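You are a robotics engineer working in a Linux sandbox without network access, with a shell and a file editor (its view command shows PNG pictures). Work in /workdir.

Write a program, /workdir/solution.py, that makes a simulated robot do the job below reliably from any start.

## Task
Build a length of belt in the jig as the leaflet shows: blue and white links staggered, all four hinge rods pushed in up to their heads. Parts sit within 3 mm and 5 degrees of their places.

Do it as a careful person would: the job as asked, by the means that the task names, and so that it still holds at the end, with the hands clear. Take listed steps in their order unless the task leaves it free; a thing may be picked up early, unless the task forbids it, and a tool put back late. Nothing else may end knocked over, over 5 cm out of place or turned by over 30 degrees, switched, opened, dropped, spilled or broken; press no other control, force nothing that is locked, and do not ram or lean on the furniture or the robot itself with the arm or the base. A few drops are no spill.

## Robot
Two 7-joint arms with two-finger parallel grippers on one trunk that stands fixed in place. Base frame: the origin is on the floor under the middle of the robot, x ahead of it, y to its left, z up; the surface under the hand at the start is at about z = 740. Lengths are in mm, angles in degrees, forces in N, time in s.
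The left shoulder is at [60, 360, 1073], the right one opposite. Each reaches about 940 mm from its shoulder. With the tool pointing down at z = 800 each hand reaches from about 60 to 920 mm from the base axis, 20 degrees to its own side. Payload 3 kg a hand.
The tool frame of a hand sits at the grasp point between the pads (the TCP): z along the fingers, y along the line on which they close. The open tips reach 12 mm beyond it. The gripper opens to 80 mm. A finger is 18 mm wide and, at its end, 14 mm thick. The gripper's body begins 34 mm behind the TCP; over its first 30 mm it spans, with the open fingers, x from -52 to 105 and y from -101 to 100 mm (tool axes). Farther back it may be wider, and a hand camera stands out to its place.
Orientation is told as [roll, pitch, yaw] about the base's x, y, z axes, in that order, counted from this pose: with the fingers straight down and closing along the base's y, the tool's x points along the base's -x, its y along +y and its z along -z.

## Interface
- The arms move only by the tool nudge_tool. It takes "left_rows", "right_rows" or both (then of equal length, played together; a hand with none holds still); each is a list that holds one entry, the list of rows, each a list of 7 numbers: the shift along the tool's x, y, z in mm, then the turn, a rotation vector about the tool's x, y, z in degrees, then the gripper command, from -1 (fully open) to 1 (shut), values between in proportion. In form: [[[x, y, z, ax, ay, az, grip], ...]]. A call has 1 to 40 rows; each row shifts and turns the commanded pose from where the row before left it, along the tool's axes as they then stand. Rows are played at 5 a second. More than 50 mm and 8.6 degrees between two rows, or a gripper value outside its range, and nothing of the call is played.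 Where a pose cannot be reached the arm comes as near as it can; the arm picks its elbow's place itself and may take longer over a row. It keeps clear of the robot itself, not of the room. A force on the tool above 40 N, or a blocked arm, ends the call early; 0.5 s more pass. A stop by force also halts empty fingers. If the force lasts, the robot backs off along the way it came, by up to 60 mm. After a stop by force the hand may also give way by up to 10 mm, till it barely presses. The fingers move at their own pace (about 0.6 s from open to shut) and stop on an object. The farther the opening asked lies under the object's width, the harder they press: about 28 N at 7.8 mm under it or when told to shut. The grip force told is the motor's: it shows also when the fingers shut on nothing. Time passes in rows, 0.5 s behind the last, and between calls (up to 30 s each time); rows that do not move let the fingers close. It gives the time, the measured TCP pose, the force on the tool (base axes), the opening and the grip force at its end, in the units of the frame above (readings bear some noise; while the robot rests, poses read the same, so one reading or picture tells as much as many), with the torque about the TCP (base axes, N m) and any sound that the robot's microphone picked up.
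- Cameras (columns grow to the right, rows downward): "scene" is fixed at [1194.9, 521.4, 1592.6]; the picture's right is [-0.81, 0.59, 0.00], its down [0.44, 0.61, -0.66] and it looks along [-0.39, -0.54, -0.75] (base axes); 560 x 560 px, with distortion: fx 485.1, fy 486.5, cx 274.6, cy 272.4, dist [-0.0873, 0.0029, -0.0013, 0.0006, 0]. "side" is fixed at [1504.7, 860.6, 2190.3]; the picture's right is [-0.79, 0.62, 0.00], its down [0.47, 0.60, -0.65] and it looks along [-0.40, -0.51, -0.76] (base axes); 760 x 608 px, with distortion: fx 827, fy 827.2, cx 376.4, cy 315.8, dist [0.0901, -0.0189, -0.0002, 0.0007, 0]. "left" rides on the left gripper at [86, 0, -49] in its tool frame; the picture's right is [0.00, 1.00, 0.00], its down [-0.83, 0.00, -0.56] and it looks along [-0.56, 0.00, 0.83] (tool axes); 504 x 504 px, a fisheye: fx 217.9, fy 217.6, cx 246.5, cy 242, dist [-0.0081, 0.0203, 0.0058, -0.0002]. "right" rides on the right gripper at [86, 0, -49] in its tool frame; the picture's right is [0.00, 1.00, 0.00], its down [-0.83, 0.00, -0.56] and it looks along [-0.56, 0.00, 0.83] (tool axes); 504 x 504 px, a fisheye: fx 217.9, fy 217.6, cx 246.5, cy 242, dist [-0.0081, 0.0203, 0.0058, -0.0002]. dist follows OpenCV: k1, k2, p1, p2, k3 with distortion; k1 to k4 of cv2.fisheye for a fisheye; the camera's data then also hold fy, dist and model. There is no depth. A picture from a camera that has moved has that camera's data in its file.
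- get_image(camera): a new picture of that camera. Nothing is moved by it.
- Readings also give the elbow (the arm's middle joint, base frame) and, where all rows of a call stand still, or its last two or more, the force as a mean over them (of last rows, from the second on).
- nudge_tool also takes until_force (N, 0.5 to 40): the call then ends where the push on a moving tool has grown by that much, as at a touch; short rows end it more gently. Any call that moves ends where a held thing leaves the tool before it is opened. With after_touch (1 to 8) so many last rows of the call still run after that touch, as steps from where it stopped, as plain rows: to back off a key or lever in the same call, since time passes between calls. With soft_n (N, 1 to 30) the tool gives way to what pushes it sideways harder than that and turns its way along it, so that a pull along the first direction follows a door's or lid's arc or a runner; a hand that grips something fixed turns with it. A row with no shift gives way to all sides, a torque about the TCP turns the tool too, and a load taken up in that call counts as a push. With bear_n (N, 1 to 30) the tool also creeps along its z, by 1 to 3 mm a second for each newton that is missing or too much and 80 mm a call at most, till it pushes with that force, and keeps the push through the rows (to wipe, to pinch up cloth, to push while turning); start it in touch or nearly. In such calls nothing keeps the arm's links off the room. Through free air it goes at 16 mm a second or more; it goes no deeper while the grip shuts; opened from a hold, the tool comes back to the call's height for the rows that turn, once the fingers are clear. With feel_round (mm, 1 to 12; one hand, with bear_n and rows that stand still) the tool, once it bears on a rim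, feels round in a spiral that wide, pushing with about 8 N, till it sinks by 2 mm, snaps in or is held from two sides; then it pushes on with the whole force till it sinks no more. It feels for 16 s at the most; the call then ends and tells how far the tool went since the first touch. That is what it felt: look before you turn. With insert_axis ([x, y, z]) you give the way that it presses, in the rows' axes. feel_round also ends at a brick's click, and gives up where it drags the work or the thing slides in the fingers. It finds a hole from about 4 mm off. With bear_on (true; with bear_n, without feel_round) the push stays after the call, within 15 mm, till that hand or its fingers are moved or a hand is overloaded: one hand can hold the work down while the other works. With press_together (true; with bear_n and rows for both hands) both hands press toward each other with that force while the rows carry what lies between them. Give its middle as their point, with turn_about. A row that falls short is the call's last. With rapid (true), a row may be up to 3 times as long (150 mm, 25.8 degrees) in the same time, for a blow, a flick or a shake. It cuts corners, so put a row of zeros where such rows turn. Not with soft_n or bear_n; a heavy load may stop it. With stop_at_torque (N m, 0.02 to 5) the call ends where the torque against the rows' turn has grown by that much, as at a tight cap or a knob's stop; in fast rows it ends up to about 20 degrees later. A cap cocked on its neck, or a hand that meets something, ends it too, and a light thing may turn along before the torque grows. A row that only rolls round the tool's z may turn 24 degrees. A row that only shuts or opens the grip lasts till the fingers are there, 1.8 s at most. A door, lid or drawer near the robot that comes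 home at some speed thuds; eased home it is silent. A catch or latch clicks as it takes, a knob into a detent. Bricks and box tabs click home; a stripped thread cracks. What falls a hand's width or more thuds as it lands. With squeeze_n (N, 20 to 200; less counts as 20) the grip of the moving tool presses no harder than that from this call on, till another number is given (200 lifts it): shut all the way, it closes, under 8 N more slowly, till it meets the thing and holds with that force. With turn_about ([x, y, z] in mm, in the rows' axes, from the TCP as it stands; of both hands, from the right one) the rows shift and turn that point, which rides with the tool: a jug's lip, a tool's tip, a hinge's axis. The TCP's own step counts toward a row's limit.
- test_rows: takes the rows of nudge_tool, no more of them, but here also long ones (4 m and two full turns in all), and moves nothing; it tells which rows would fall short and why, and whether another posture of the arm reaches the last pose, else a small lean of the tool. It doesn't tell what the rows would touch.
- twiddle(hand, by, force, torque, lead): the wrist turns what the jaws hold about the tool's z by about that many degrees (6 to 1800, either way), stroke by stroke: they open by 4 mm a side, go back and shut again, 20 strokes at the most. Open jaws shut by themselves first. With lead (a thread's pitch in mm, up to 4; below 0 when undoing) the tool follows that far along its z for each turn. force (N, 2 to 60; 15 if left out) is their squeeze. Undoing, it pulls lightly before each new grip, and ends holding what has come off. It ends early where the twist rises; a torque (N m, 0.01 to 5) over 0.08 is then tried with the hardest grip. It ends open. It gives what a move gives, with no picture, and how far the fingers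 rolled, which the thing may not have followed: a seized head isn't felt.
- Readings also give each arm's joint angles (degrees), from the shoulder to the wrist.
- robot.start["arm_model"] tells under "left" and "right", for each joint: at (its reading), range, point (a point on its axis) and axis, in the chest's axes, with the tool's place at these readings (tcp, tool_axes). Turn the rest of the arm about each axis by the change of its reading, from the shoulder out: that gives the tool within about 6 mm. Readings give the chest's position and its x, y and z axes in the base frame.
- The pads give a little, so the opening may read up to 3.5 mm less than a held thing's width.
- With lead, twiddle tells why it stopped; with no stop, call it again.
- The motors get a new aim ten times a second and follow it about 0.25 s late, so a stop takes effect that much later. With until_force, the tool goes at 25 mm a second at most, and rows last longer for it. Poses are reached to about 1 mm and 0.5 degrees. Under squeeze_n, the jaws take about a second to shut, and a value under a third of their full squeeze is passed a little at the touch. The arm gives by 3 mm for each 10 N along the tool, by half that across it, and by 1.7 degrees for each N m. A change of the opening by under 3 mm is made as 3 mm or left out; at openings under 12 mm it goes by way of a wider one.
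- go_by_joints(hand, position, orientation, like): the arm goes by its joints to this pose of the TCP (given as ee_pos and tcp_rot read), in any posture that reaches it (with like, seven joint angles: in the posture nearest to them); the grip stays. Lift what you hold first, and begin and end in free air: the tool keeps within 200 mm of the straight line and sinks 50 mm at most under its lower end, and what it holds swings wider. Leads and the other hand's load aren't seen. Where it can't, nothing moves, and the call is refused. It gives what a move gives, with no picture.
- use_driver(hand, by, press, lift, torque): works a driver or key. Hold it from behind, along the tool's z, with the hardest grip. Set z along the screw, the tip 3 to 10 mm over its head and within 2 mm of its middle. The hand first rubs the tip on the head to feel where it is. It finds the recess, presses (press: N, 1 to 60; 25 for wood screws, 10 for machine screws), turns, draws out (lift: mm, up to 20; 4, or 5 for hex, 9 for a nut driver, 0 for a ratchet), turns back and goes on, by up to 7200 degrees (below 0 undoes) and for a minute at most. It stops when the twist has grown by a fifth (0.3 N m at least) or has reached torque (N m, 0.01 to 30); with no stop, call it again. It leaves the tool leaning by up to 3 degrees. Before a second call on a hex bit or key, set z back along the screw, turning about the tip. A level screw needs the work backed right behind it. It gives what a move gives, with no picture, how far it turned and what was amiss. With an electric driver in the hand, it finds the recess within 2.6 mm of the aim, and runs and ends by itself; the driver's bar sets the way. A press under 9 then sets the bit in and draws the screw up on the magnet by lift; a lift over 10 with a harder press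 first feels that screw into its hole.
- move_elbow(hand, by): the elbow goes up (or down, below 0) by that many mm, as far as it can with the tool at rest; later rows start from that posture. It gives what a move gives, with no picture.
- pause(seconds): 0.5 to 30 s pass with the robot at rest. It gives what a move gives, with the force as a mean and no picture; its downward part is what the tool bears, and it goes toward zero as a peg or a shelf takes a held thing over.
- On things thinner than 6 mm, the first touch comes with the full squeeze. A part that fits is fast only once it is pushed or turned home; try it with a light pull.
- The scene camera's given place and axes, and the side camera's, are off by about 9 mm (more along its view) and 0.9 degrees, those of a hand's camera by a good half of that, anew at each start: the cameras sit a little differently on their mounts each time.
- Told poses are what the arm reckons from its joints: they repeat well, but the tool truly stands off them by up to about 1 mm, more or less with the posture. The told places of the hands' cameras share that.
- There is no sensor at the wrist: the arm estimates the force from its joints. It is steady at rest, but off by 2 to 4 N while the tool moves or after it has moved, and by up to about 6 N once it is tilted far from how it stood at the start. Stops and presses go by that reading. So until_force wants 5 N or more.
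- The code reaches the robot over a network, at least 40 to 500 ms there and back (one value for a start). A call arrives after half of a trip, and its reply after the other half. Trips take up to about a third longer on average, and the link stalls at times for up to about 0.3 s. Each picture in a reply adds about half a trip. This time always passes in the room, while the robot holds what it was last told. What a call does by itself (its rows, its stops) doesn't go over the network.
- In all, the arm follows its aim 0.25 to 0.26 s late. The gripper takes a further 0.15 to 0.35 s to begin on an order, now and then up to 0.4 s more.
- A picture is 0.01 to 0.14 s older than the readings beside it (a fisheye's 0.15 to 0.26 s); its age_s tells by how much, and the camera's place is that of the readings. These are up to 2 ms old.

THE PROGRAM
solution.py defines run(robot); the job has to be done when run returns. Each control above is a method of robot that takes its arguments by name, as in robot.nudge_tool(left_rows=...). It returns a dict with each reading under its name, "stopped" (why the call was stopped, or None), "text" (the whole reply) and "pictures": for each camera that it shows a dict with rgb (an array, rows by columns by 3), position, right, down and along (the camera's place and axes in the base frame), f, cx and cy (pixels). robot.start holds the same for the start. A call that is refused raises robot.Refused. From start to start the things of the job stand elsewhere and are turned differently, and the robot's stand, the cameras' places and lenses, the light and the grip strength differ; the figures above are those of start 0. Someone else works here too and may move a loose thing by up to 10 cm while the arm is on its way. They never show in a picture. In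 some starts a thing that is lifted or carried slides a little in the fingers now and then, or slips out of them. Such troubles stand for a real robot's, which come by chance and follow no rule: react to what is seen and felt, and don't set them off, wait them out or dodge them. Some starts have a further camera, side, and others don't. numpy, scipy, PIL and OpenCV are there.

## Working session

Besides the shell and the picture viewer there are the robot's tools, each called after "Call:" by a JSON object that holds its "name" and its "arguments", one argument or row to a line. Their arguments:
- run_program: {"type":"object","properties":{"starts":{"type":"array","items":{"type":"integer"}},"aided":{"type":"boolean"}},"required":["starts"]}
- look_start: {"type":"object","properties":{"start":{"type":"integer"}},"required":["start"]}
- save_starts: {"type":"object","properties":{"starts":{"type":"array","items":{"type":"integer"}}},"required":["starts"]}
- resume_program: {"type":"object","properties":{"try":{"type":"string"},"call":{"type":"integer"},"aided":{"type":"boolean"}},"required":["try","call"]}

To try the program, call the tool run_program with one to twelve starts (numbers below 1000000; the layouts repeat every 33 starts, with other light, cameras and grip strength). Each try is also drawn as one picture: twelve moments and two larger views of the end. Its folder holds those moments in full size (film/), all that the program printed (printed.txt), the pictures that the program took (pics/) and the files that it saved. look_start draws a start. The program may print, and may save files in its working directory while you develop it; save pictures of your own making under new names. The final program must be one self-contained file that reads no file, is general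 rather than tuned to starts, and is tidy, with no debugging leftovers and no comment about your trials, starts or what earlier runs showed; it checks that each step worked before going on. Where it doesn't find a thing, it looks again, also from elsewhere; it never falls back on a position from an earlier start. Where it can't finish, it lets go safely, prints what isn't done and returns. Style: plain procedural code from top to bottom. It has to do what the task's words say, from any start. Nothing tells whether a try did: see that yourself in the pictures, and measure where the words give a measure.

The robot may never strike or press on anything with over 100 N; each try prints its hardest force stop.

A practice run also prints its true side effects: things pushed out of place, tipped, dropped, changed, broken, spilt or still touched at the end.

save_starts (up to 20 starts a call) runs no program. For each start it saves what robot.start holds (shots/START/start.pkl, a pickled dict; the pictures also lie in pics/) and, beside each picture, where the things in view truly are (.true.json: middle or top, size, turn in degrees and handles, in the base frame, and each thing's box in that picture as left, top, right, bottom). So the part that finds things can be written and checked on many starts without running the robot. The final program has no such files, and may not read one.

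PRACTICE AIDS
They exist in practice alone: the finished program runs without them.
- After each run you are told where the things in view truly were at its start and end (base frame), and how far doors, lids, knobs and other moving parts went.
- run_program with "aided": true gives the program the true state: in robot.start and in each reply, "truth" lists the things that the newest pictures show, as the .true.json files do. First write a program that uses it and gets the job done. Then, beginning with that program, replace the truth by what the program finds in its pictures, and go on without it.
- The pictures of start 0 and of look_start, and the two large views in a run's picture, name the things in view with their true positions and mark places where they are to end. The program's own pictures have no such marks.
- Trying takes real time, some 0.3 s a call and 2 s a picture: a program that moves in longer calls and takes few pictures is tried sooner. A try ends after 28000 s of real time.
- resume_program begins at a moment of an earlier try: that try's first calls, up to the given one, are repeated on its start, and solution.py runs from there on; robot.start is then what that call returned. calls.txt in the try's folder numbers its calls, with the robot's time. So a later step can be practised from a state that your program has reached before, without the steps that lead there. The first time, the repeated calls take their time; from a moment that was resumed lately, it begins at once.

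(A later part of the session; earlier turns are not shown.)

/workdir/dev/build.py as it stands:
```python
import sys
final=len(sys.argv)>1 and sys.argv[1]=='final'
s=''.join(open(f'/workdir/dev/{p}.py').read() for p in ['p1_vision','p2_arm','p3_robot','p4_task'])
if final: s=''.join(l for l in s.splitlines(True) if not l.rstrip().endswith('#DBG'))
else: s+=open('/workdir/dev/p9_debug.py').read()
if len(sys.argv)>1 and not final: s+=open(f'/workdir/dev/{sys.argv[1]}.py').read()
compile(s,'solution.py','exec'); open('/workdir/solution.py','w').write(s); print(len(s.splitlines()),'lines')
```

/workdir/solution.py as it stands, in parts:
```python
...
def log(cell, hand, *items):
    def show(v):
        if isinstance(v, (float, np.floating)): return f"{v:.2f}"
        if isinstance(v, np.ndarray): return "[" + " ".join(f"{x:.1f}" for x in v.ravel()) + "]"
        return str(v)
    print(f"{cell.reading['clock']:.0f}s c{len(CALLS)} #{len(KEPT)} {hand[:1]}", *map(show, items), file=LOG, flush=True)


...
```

Call:
{"name": "run_program", "arguments": {
  "starts": [119,303,305,307,311,313,315,317,318,32]
}}

```text
start 119: the program ran to its end; ended at 828 s after 507 calls; force stops 0; side effects: none; picture: runs/030_start119/film.png
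truly, at the start (base frame, mm): long belt link middle [467.0, 115.0, 754.0], turned -60.0 degrees; short belt link middle [554.0, 294.0, 754.0], turned -121.0 degrees; long belt link middle [643.0, 204.0, 754.0], turned -79.0 degrees; short belt link middle [425.0, 344.0, 754.0], turned 13.0 degrees; long belt link middle [783.0, 80.0, 756.0], turned -111.0 degrees; short belt link middle [744.0, 453.0, 754.0], turned -158.0 degrees; long belt link middle [444.0, -92.0, 754.0], turned -135.0 degrees; short belt link middle [704.0, -105.0, 754.0], turned 82.0 degrees; hinge rod middle [637.0, -248.0, 759.0], turned -88.0 degrees; hinge rod middle [671.0, -247.0, 759.0], turned -88.0 degrees; hinge rod middle [705.0, -246.0, 759.0], turned -88.0 degrees; hinge rod middle [739.0, -245.0, 759.0], turned -88.0 degrees; rod rest middle [688.0, -241.0, 750.0], turned -88.0 degrees
truly, at the end (base frame, mm): long belt link middle [621.0, 6.0, 784.0], turned -90.0 degrees; short belt link middle [620.0, 81.0, 784.0], turned 90.0 degrees; long belt link middle [659.0, 56.0, 784.0], turned -90.0 degrees; short belt link middle [697.0, 81.0, 784.0], turned 90.0 degrees; long belt link middle [697.0, 6.0, 784.0], turned -90.0 degrees; short belt link middle [659.0, -19.0, 784.0], turned 90.0 degrees; long belt link middle [582.0, 56.0, 784.0], turned 90.0 degrees; short belt link middle [583.0, -19.0, 784.0], turned 91.0 degrees; hinge rod middle [602.0, 23.0, 776.0], turned -90.0 degrees; hinge rod middle [640.0, 23.0, 776.0], turned -90.0 degrees; hinge rod middle [678.0, 22.0, 776.0], turned -90.0 degrees; hinge rod middle [717.0, 23.0, 776.0], turned -90.0 degrees
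real time 1227 cpu 77

start 303: the program ran to its end; ended at 750 s after 443 calls; force stops 0; side effects: none; picture: runs/030_start303/film.png
truly, at the start (base frame, mm): long belt link middle [637.0, 211.0, 754.0], turned -88.0 degrees; short belt link middle [601.0, 419.0, 754.0], turned -45.0 degrees; long belt link middle [429.0, 139.0, 754.0], turned -101.0 degrees; short belt link middle [760.0, 368.0, 754.0], turned 43.0 degrees; long belt link middle [640.0, 315.0, 754.0], turned 13.0 degrees; short belt link middle [513.0, 361.0, 754.0], turned 65.0 degrees; long belt link middle [513.0, -94.0, 754.0], turned 116.0 degrees; short belt link middle [643.0, -119.0, 754.0], turned -59.0 degrees; hinge rod middle [615.0, -310.0, 759.0], turned -85.0 degrees; hinge rod middle [649.0, -307.0, 759.0], turned -85.0 degrees; hinge rod middle [683.0, -304.0, 759.0], turned -85.0 degrees; hinge rod middle [717.0, -301.0, 759.0], turned -85.0 degrees; rod rest middle [665.0, -299.0, 750.0], turned -85.0 degrees; belt leaflet middle [899.0, -96.0, 873.0], turned -89.0 degrees
truly, at the end (base frame, mm): long belt link middle [659.0, 56.0, 784.0], turned -90.0 degrees; short belt link middle [621.0, 81.0, 784.0], turned -90.0 degrees; long belt link middle [583.0, 56.0, 784.0], turned -90.0 degrees; short belt link middle [659.0, -19.0, 784.0], turned -90.0 degrees; long belt link middle [621.0, 6.0, 784.0], turned -90.0 degrees; short belt link middle [697.0, 81.0, 784.0], turned -90.0 degrees; long belt link middle [697.0, 6.0, 784.0], turned -89.0 degrees; short belt link middle [583.0, -19.0, 784.0], turned -90.0 degrees; hinge rod middle [602.0, 22.0, 776.0], turned -90.0 degrees; hinge rod middle [640.0, 23.0, 776.0], turned -90.0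 degrees; hinge rod middle [678.0, 23.0, 776.0], turned -90.0 degrees; hinge rod middle [716.0, 23.0, 776.0], turned -90.0 degrees; rod rest middle [665.0, -299.0, 750.0], turned -85.0 degrees
real time 1132 cpu 69

start 305: the program ran to its end; ended at 766 s after 460 calls; force stops 0; side effects: none; picture: runs/030_start305/film.png
truly, at the start (base frame, mm): long belt link middle [700.0, -260.0, 754.0], turned -13.0 degrees; short belt link middle [834.0, -279.0, 754.0], turned 56.0 degrees; long belt link middle [701.0, -372.0, 754.0], turned -145.0 degrees; short belt link middle [564.0, -265.0, 754.0], turned 55.0 degrees; long belt link middle [555.0, -154.0, 754.0], turned 87.0 degrees; short belt link middle [756.0, -157.0, 754.0], turned 67.0 degrees; long belt link middle [766.0, 206.0, 754.0], turned 165.0 degrees; short belt link middle [646.0, -152.0, 754.0], turned -169.0 degrees; hinge rod middle [840.0, 418.0, 759.0], turned 113.0 degrees; hinge rod middle [809.0, 405.0, 759.0], turned 113.0 degrees; hinge rod middle [778.0, 391.0, 759.0], turned 113.0 degrees; hinge rod middle [747.0, 378.0, 759.0], turned 113.0 degrees; belt leaflet middle [396.0, 81.0, 873.0], turned 87.0 degrees
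truly, at the end (base frame, mm): long belt link middle [692.0, -6.0, 784.0], turned -90.0 degrees; short belt link middle [654.0, -31.0, 784.0], turned 90.0 degrees; long belt link middle [767.0, -5.0, 784.0], turned -90.0 degrees; short belt link middle [729.0, -31.0, 784.0], turned 90.0 degrees; long belt link middle [653.0, 44.0, 784.0], turned 91.0 degrees; short belt link middle [692.0, 69.0, 784.0], turned 90.0 degrees; long belt link middle [729.0, 44.0, 784.0], turned -90.0 degrees; short belt link middle [767.0, 69.0, 784.0], turned 90.0 degrees; hinge rod middle [635.0, 27.0, 776.0], turned 91.0 degrees; hinge rod middle [673.0, 27.0, 776.0], turned 90.0 degrees; hinge rod middle [710.0, 27.0, 776.0], turned 90.0 degrees; hinge rod middle [748.0, 27.0, 776.0], turned 90.0 degrees
real time 1132 cpu 62

start 307: the program ran to its end; ended at 739 s after 495 calls; force stops 0; side effects: none; picture: runs/030_start307/film.png
truly, at the start (base frame, mm): long belt link middle [415.0, 127.0, 754.0], turned 45.0 degrees; short belt link middle [883.0, 333.0, 754.0], turned 0.0 degrees; long belt link middle [568.0, 222.0, 754.0], turned -90.0 degrees; short belt link middle [714.0, 408.0, 754.0], turned 75.0 degrees; long belt link middle [696.0, 245.0, 754.0], turned -149.0 degrees; short belt link middle [590.0, 331.0, 754.0], turned 114.0 degrees; long belt link middle [778.0, -382.0, 754.0], turned -169.0 degrees; short belt link middle [484.0, -105.0, 754.0], turned -147.0 degrees; hinge rod middle [476.0, -363.0, 759.0], turned -53.0 degrees; hinge rod middle [503.0, -342.0, 759.0], turned -53.0 degrees; hinge rod middle [530.0, -321.0, 759.0], turned -53.0 degrees; hinge rod middle [557.0, -301.0, 759.0], turned -53.0 degrees; rod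 rest middle [513.0, -327.0, 750.0], turned -53.0 degrees
truly, at the end (base frame, mm): long belt link middle [622.0, 6.0, 784.0], turned 90.0 degrees; short belt link middle [697.0, 81.0, 784.0], turned -90.0 degrees; long belt link middle [583.0, 56.0, 784.0], turned -90.0 degrees; short belt link middle [659.0, -19.0, 784.0], turned -90.0 degrees; long belt link middle [660.0, 56.0, 784.0], turned 90.0 degrees; short belt link middle [583.0, -19.0, 784.0], turned 91.0 degrees; long belt link middle [697.0, 6.0, 784.0], turned -90.0 degrees; short belt link middle [621.0, 81.0, 784.0], turned 90.0 degrees; hinge rod middle [602.0, 23.0, 776.0], turned -90.0 degrees; hinge rod middle [641.0, 23.0, 776.0], turned -90.0 degrees; hinge rod middle [678.0, 22.0, 776.0], turned -90.0 degrees; hinge rod middle [716.0, 22.0, 776.0], turned -90.0 degrees; rod rest middle [513.0, -327.0, 750.0], turned -53.0 degrees
real time 1180 cpu 67

start 311: the program ran to its end; ended at 774 s after 472 calls; force stops 0; side effects: none; picture: runs/030_start311/film.png
truly, at the start (base frame, mm): long belt link middle [430.0, 105.0, 754.0], turned 47.0 degrees; short belt link middle [655.0, 446.0, 754.0], turned -136.0 degrees; long belt link middle [666.0, 314.0, 754.0], turned -72.0 degrees; short belt link middle [735.0, 186.0, 754.0], turned -156.0 degrees; long belt link middle [498.0, 241.0, 754.0], turned -65.0 degrees; short belt link middle [757.0, 266.0, 754.0], turned 92.0 degrees; long belt link middle [701.0, -147.0, 754.0], turned -70.0 degrees; short belt link middle [462.0, -68.0, 754.0], turned 4.0 degrees; hinge rod middle [444.0, -259.0, 759.0], turned -69.0 degrees; hinge rod middle [476.0, -247.0, 759.0], turned -69.0 degrees; hinge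 rod middle [508.0, -235.0, 759.0], turned -69.0 degrees; hinge rod middle [539.0, -222.0, 759.0], turned -69.0 degrees; rod rest middle [490.0, -235.0, 750.0], turned -69.0 degrees
truly, at the end (base frame, mm): long belt link middle [583.0, 56.0, 784.0], turned 90.0 degrees; short belt link middle [659.0, -19.0, 784.0], turned 91.0 degrees; long belt link middle [659.0, 56.0, 784.0], turned -90.0 degrees; short belt link middle [621.0, 81.0, 784.0], turned 90.0 degrees; long belt link middle [697.0, 6.0, 784.0], turned -89.0 degrees; short belt link middle [696.0, 81.0, 784.0], turned 90.0 degrees; long belt link middle [621.0, 6.0, 784.0], turned -90.0 degrees; short belt link middle [583.0, -19.0, 784.0], turned -90.0 degrees; hinge rod middle [602.0, 23.0, 776.0], turned -90.0 degrees; hinge rod middle [640.0, 23.0, 776.0], turned -90.0 degrees; hinge rod middle [678.0, 23.0, 776.0], turned -89.0 degrees; hinge rod middle [716.0, 23.0, 776.0], turned -89.0 degrees; rod rest middle [490.0, -235.0, 750.0], turned -69.0 degrees
real time 1181 cpu 68

start 313: the program ran to its end; ended at 709 s after 492 calls; force stops 0; side effects: none; picture: runs/030_start313/film.png
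truly, at the start (base frame, mm): long belt link middle [802.0, -168.0, 754.0], turned 92.0 degrees; short belt link middle [875.0, -376.0, 754.0], turned 64.0 degrees; long belt link middle [504.0, -307.0, 754.0], turned -77.0 degrees; short belt link middle [800.0, -288.0, 754.0], turned -95.0 degrees; long belt link middle [654.0, -151.0, 754.0], turned 2.0 degrees; short belt link middle [876.0, -43.0, 754.0], turned -94.0 degrees; long belt link middle [549.0, 432.0, 754.0], turned -97.0 degrees; short belt link middle [767.0, 181.0, 754.0], turned 105.0 degrees; hinge rod middle [873.0, 374.0, 759.0], turned 93.0 degrees; hinge rod middle [839.0, 372.0, 759.0], turned 93.0 degrees; hinge rod middle [805.0, 370.0, 759.0], turned 93.0 degrees; hinge rod middle [771.0, 368.0, 759.0], turned 93.0 degrees; belt leaflet middle [425.0, 10.0, 873.0], turned 83.0 degrees; rod rest middle [822.0, 365.0, 750.0], turned 93.0 degrees
truly, at the end (base frame, mm): long belt link middle [729.0, 44.0, 784.0], turned 90.0 degrees; short belt link middle [653.0, -31.0, 784.0], turned 90.0 degrees; long belt link middle [653.0, 44.0, 784.0], turned -89.0 degrees; short belt link middle [691.0, 69.0, 784.0], turned -90.0 degrees; long belt link middle [691.0, -6.0, 784.0], turned 90.0 degrees; short belt link middle [730.0, -31.0, 784.0], turned 90.0 degrees; long belt link middle [768.0, -6.0, 784.0], turned -90.0 degrees; short belt link middle [768.0, 69.0, 784.0], turned 90.0 degrees; hinge rod middle [634.0, 27.0, 776.0], turned 91.0 degrees; hinge rod middle [672.0, 28.0, 776.0], turned 90.0 degrees; hinge rod middle [710.0, 27.0, 776.0], turned 90.0 degrees; hinge rod middle [749.0, 27.0, 776.0], turned 90.0 degrees
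real time 1131 cpu 71

start 315: the program ran to its end; ended at 747 s after 524 calls; force stops 0; side effects: none; picture: runs/030_start315/film.png
truly, at the start (base frame, mm): long belt link middle [832.0, -47.0, 754.0], turned 150.0 degrees; short belt link middle [854.0, -310.0, 754.0], turned -127.0 degrees; long belt link middle [676.0, -268.0, 754.0], turned -78.0 degrees; short belt link middle [659.0, -466.0, 754.0], turned 21.0 degrees; long belt link middle [540.0, -222.0, 754.0], turned -26.0 degrees; short belt link middle [528.0, -336.0, 754.0], turned -132.0 degrees; long belt link middle [568.0, 145.0, 754.0], turned -14.0 degrees; short belt link middle [514.0, -123.0, 754.0], turned -62.0 degrees; hinge rod middle [843.0, 125.0, 759.0], turned 86.0 degrees; hinge rod middle [809.0, 127.0, 759.0], turned 86.0 degrees; hinge rod middle [775.0, 130.0, 759.0], turned 86.0 degrees; hinge rod middle [741.0, 133.0, 759.0], turned 86.0 degrees; rod rest middle [792.0, 123.0, 750.0], turned 86.0 degrees; belt leaflet middle [338.0, -50.0, 873.0], turned 91.0 degrees
truly, at the end (base frame, mm): long belt link middle [603.0, -56.0, 784.0], turned 91.0 degrees; short belt link middle [604.0, -131.0, 784.0], turned -90.0 degrees; long belt link middle [642.0, -106.0, 784.0], turned -90.0 degrees; short belt link middle [718.0, -31.0, 784.0], turned 90.0 degrees; long belt link middle [718.0, -106.0, 784.0], turned -90.0 degrees; short belt link middle [680.0, -131.0, 784.0], turned -90.0 degrees; long belt link middle [680.0, -56.0, 784.0], turned 90.0 degrees; short belt link middle [641.0, -31.0, 784.0], turned -89.0 degrees; hinge rod middle [584.0, -73.0, 776.0], turned 91.0 degrees; hinge rod middle [622.0, -73.0, 776.0], turned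 91.0 degrees; hinge rod middle [660.0, -73.0, 776.0], turned 91.0 degrees; hinge rod middle [699.0, -73.0, 776.0], turned 90.0 degrees
real time 1105 cpu 59

start 317: the program ran to its end; ended at 967 s after 552 calls; force stops 0; side effects: none; picture: runs/030_start317/film.png
truly, at the start (base frame, mm): long belt link middle [467.0, 115.0, 754.0], turned -60.0 degrees; short belt link middle [554.0, 294.0, 754.0], turned -121.0 degrees; long belt link middle [643.0, 204.0, 754.0], turned -79.0 degrees; short belt link middle [425.0, 344.0, 754.0], turned 13.0 degrees; long belt link middle [783.0, 80.0, 756.0], turned -111.0 degrees; short belt link middle [744.0, 453.0, 754.0], turned -158.0 degrees; long belt link middle [444.0, -92.0, 754.0], turned -135.0 degrees; short belt link middle [704.0, -105.0, 754.0], turned 82.0 degrees; hinge rod middle [637.0, -248.0, 759.0], turned -88.0 degrees; hinge rod middle [671.0, -247.0, 759.0], turned -88.0 degrees; hinge rod middle [705.0, -246.0, 759.0], turned -88.0 degrees; hinge rod middle [739.0, -245.0, 759.0], turned -88.0 degrees; rod rest middle [688.0, -241.0, 750.0], turned -88.0 degrees
truly, at the end (base frame, mm): long belt link middle [621.0, 6.0, 784.0], turned -90.0 degrees; short belt link middle [621.0, 81.0, 784.0], turned 90.0 degrees; long belt link middle [660.0, 56.0, 784.0], turned -90.0 degrees; short belt link middle [697.0, 81.0, 784.0], turned 90.0 degrees; long belt link middle [697.0, 6.0, 784.0], turned -90.0 degrees; short belt link middle [660.0, -19.0, 784.0], turned 90.0 degrees; long belt link middle [583.0, 56.0, 784.0], turned 90.0 degrees; short belt link middle [583.0, -19.0, 784.0], turned 90.0 degrees; hinge rod middle [602.0, 23.0, 776.0], turned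 -90.0 degrees; hinge rod middle [640.0, 23.0, 776.0], turned -90.0 degrees; hinge rod middle [679.0, 23.0, 776.0], turned -90.0 degrees; hinge rod middle [716.0, 23.0, 776.0], turned -90.0 degrees
real time 1426 cpu 90

start 318: the program ran to its end; ended at 730 s after 476 calls; force stops 0; side effects: none; picture: runs/030_start318/film.png
truly, at the start (base frame, mm): long belt link middle [447.0, 141.0, 754.0], turned -117.0 degrees; short belt link middle [439.0, 280.0, 754.0], turned -121.0 degrees; long belt link middle [855.0, 360.0, 754.0], turned -15.0 degrees; short belt link middle [596.0, 401.0, 754.0], turned -122.0 degrees; long belt link middle [692.0, 256.0, 754.0], turned -86.0 degrees; short belt link middle [694.0, 397.0, 754.0], turned -148.0 degrees; long belt link middle [403.0, -357.0, 754.0], turned -66.0 degrees; short belt link middle [424.0, -93.0, 754.0], turned -173.0 degrees; hinge rod middle [608.0, -250.0, 759.0], turned -108.0 degrees; hinge rod middle [640.0, -260.0, 759.0], turned -108.0 degrees; hinge rod middle [672.0, -271.0, 759.0], turned -108.0 degrees; hinge rod middle [705.0, -282.0, 759.0], turned -108.0 degrees; rod rest middle [658.0, -260.0, 750.0], turned -108.0 degrees; belt leaflet middle [943.0, -7.0, 873.0], turned -96.0 degrees
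truly, at the end (base frame, mm): long belt link middle [583.0, 56.0, 784.0], turned -90.0 degrees; short belt link middle [659.0, -19.0, 784.0], turned -89.0 degrees; long belt link middle [698.0, 6.0, 784.0], turned -90.0 degrees; short belt link middle [621.0, 81.0, 784.0], turned 90.0 degrees; long belt link middle [621.0, 6.0, 784.0], turned -90.0 degrees; short belt link middle [697.0, 81.0, 784.0], turned 90.0 degrees; long belt link middle [659.0, 56.0, 784.0], turned -90.0 degrees; short belt link middle [583.0, -19.0, 784.0], turned 90.0 degrees; hinge rod middle [678.0, 23.0, 776.0], turned -89.0 degrees; hinge rod middle [602.0, 23.0, 776.0], turned -90.0 degrees; hinge rod middle [640.0, 23.0, 776.0], turned -90.0 degrees; hinge rod middle [716.0, 23.0, 776.0], turned -90.0 degrees
real time 1131 cpu 71

start 32: the program ran to its end; ended at 834 s after 457 calls; force stops 0; side effects: none; picture: runs/030_start32/film.png
truly, at the start (base frame, mm): long belt link middle [386.0, 65.0, 754.0], turned -129.0 degrees; short belt link middle [358.0, 243.0, 754.0], turned 171.0 degrees; long belt link middle [573.0, 225.0, 754.0], turned -102.0 degrees; short belt link middle [363.0, 315.0, 754.0], turned 4.0 degrees; long belt link middle [530.0, 458.0, 754.0], turned 43.0 degrees; short belt link middle [722.0, 219.0, 754.0], turned 160.0 degrees; long belt link middle [694.0, -109.0, 754.0], turned -52.0 degrees; short belt link middle [539.0, -104.0, 754.0], turned 63.0 degrees; hinge rod middle [445.0, -319.0, 759.0], turned -69.0 degrees; hinge rod middle [476.0, -307.0, 759.0], turned -69.0 degrees; hinge rod middle [508.0, -294.0, 759.0], turned -69.0 degrees; hinge rod middle [540.0, -282.0, 759.0], turned -69.0 degrees; rod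 rest middle [490.0, -295.0, 750.0], turned -69.0 degrees; belt leaflet middle [905.0, -33.0, 873.0], turned -90.0 degrees
truly, at the end (base frame, mm): long belt link middle [571.0, 56.0, 784.0], turned 91.0 degrees; short belt link middle [609.0, 31.0, 784.0], turned -90.0 degrees; long belt link middle [533.0, 106.0, 784.0], turned 90.0 degrees; short belt link middle [647.0, 131.0, 784.0], turned 90.0 degrees; long belt link middle [647.0, 56.0, 784.0], turned -89.0 degrees; short belt link middle [571.0, 131.0, 784.0], turned 90.0 degrees; long belt link middle [609.0, 106.0, 784.0], turned -90.0 degrees; short belt link middle [533.0, 31.0, 784.0], turned 91.0 degrees; hinge rod middle [552.0, 73.0, 776.0], turned -90.0 degrees; hinge rod middle [590.0, 73.0, 776.0], turned -89.0 degrees; hinge rod middle [628.0, 73.0, 776.0], turned -90.0 degrees; hinge rod middle [666.0, 73.0, 776.0], turned -90.0 degrees; rod rest middle [490.0, -295.0, 750.0], turned -69.0 degrees
real time 1267 cpu 73
```

```bash
cd /workdir; md5sum solution.py runs/030_start32/solution.py; python3 - <<'E'
import glob,numpy as np
for f in sorted(glob.glob('runs/030*/log.txt')):
    L=open(f).read().split('\n')
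    def q(pat,fn):
        v=[fn(l) for l in L if pat in l]; return f'{min(v):.2f}/{np.median(v):.2f}' if v else '   -     '
    last=lambda l: float(l.split()[-1])
    cl=lambda l: float(l.split(' aslant')[0].split()[-1])
    print(f.split('/')[1].ljust(13),'closeW',q('close white',cl),'closeB',q('close blue',cl),'closeR',q('close rod',cl),'handW',q('in hand white',last),'handB',q('in hand blue',last),'handR',q('in hand rod',last),'seat',q('SEAT',last),'gap',q('ROD GAP',last))
E
grep -h "" /dev/null; for d in runs/030*; do echo "== $d"; grep "FIND AGAIN\|MISSED\|LOST\|FALLEN\|NOT IN\|DRAWN\|REFUSED\|NOTE" $d/log.txt | cut -c1-170; done
```

```text
7c94edba224934fd6249200879c8d773  solution.py
7c94edba224934fd6249200879c8d773  runs/030_start32/solution.py
030_start119  closeW 0.18/0.75 closeB 0.60/0.86 closeR 0.68/0.77 handW 0.68/0.81 handB 0.70/0.75 handR 0.58/0.62 seat 0.69/0.81 gap 0.65/0.70
030_start303  closeW 0.84/0.88 closeB 0.80/0.89 closeR 0.88/0.89 handW 0.80/0.83 handB 0.69/0.78 handR 0.57/0.68 seat 0.78/0.85 gap 0.77/0.86
030_start305  closeW 0.67/0.70 closeB 0.70/0.74 closeR 0.69/0.74 handW 0.66/0.78 handB 0.64/0.72 handR 0.55/0.60 seat 0.45/0.71 gap 0.60/0.67
030_start307  closeW 0.81/0.83 closeB 0.16/0.86 closeR 0.87/0.90 handW 0.79/0.83 handB 0.74/0.77 handR 0.59/0.77 seat 0.74/0.82 gap 0.80/0.89
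030_start311  closeW 0.77/0.82 closeB 0.86/0.89 closeR 0.90/0.91 handW 0.88/0.90 handB 0.72/0.76 handR 0.75/0.78 seat 0.69/0.82 gap 0.72/0.78
030_start313  closeW 0.73/0.80 closeB 0.73/0.79 closeR 0.88/0.89 handW 0.68/0.76 handB 0.61/0.62 handR 0.64/0.73 seat 0.68/0.76 gap 0.82/0.90
030_start315  closeW 0.85/0.86 closeB 0.82/0.84 closeR 0.81/0.82 handW 0.79/0.90 handB 0.73/0.79 handR 0.61/0.66 seat 0.71/0.83 gap 0.71/0.72
030_start317  closeW 0.81/0.84 closeB 0.56/0.87 closeR 0.89/0.90 handW 0.75/0.86 handB 0.72/0.80 handR 0.70/0.74 seat 0.73/0.84 gap 0.68/0.82
030_start318  closeW 0.85/0.89 closeB 0.10/0.86 closeR 0.86/0.91 handW 0.78/0.84 handB 0.72/0.77 handR 0.73/0.77 seat 0.73/0.82 gap 0.75/0.84
030_start32   closeW 0.84/0.86 closeB 0.85/0.88 closeR 0.88/0.91 handW 0.80/0.84 handB 0.76/0.80 handR 0.64/0.70 seat 0.73/0.84 gap 0.84/0.87
== runs/030_start119
222s c118 #19 r FIND AGAIN white [704.0 -105.2 740.0]
== runs/030_start303
== runs/030_start305
== runs/030_start307
401s c271 #39 r FIND AGAIN blue [778.0 -382.3 740.0]
== runs/030_start311
== runs/030_start313
== runs/030_start315
== runs/030_start317
392s call 219 NOTE stopped in row 3 (left hand): the held thing left the tool; the commanded pose is now the measured one
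394s c220 #29 l LOST blue [642.7 203.6 772.7] [-173.7 2.5 2.7]
400s c222 #29 l FIND AGAIN blue [642.7 203.6 772.7]
422s call 235 NOTE stopped (left hand): the held thing left the tool; the commanded pose is now the measured one
424s c236 #31 l LOST blue [647.7 159.9 802.9] [-129.9 7.6 32.9]
430s c238 #31 l FIND AGAIN blue [647.7 159.9 802.9]
451s call 250 NOTE stopped in row 5 (left hand): the held thing left the tool; the commanded pose is now the measured one
452s c251 #33 l LOST blue [646.9 172.8 791.7] [-142.9 6.8 21.7]
459s c253 #33 l FIND AGAIN blue [646.9 172.8 791.7]
846s c488 #66 r NOT IN False
== runs/030_start318
245s c150 #23 l FIND AGAIN blue [691.9 255.3 740.0]
== runs/030_start32
```

```bash
cd /workdir; grep SEAT runs/030_start305/log.txt | awk '$NF<0.62'; grep -h -A1 "close \(white\|blue\).* 0\.1[0-9] aslant" runs/030*/log.txt | cut -c1-130; grep -h -A6 "FIND AGAIN" runs/030_start{119,307,318}/log.txt | grep found; cd dev; python3 build.py final; cp ../solution.py bak9/solution_final2.py; md5sum ../solution.py; grep -n "DBG\|log(\|pickle\|open(" ../solution.py; python3 -m pyflakes ../solution.py 2>&1 | head; ls ../runs | sed 's/.*start//' | sort -un | tr '\n' ' '
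```

```text
484s c301 #43 r SEAT 1 [-1.2 -0.3 0.5] [-2.8 0.2 0.3] 0.54
484s c301 #43 r SEAT 5 [-1.1 -0.3 1.7] [-0.8 -1.7 0.2] 0.45
222s c118 #19 r close white [730.4 -75.4 740.0] 71.01 moved 39.78 0.18 aslant [0.4 -0.2 -0.1] [-0.4 -0.4 -0.1] 0.18
222s c118 #19 r FIND AGAIN white [704.0 -105.2 740.0]
--
401s c271 #39 r close blue [772.1 -402.5 740.0] 9.12 moved 20.99 0.16 aslant [-0.4 0.1 0.3] [-0.1 0.9 -0.5] 0.15
401s c271 #39 r FIND AGAIN blue [778.0 -382.3 740.0]
--
245s c150 #23 l close blue [706.0 275.3 740.0] 94.48 moved 24.39 0.10 aslant [-0.0 0.1 0.4] [0.5 0.3 0.1] 0.10
245s c150 #23 l FIND AGAIN blue [691.9 255.3 740.0]
226s c122 #20  found white [604.1 -112.1 740.0] 81.01 0.80
405s c275 #40  found blue [778.4 -435.1 740.0] 9.37 0.79
250s c154 #24  found blue [737.3 315.6 740.0] 94.34 0.73
1651 lines
8c9f656d3c1f89c2f71ffa7c9972c33b  ../solution.py
python3.13: No module named pyflakes
0 4 6 32 33 34 35 36 40 41 49 52 60 67 68 69 73 76 81 82 85 93 96 99 102 104 106 110 112 113 116 119 122 124 126 133 134 136 138 140 141 142 144 147 148 149 157 183 186 187 189 191 193 194 196 197 200 205 212 303 305 307 311 313 315 317 318 
```

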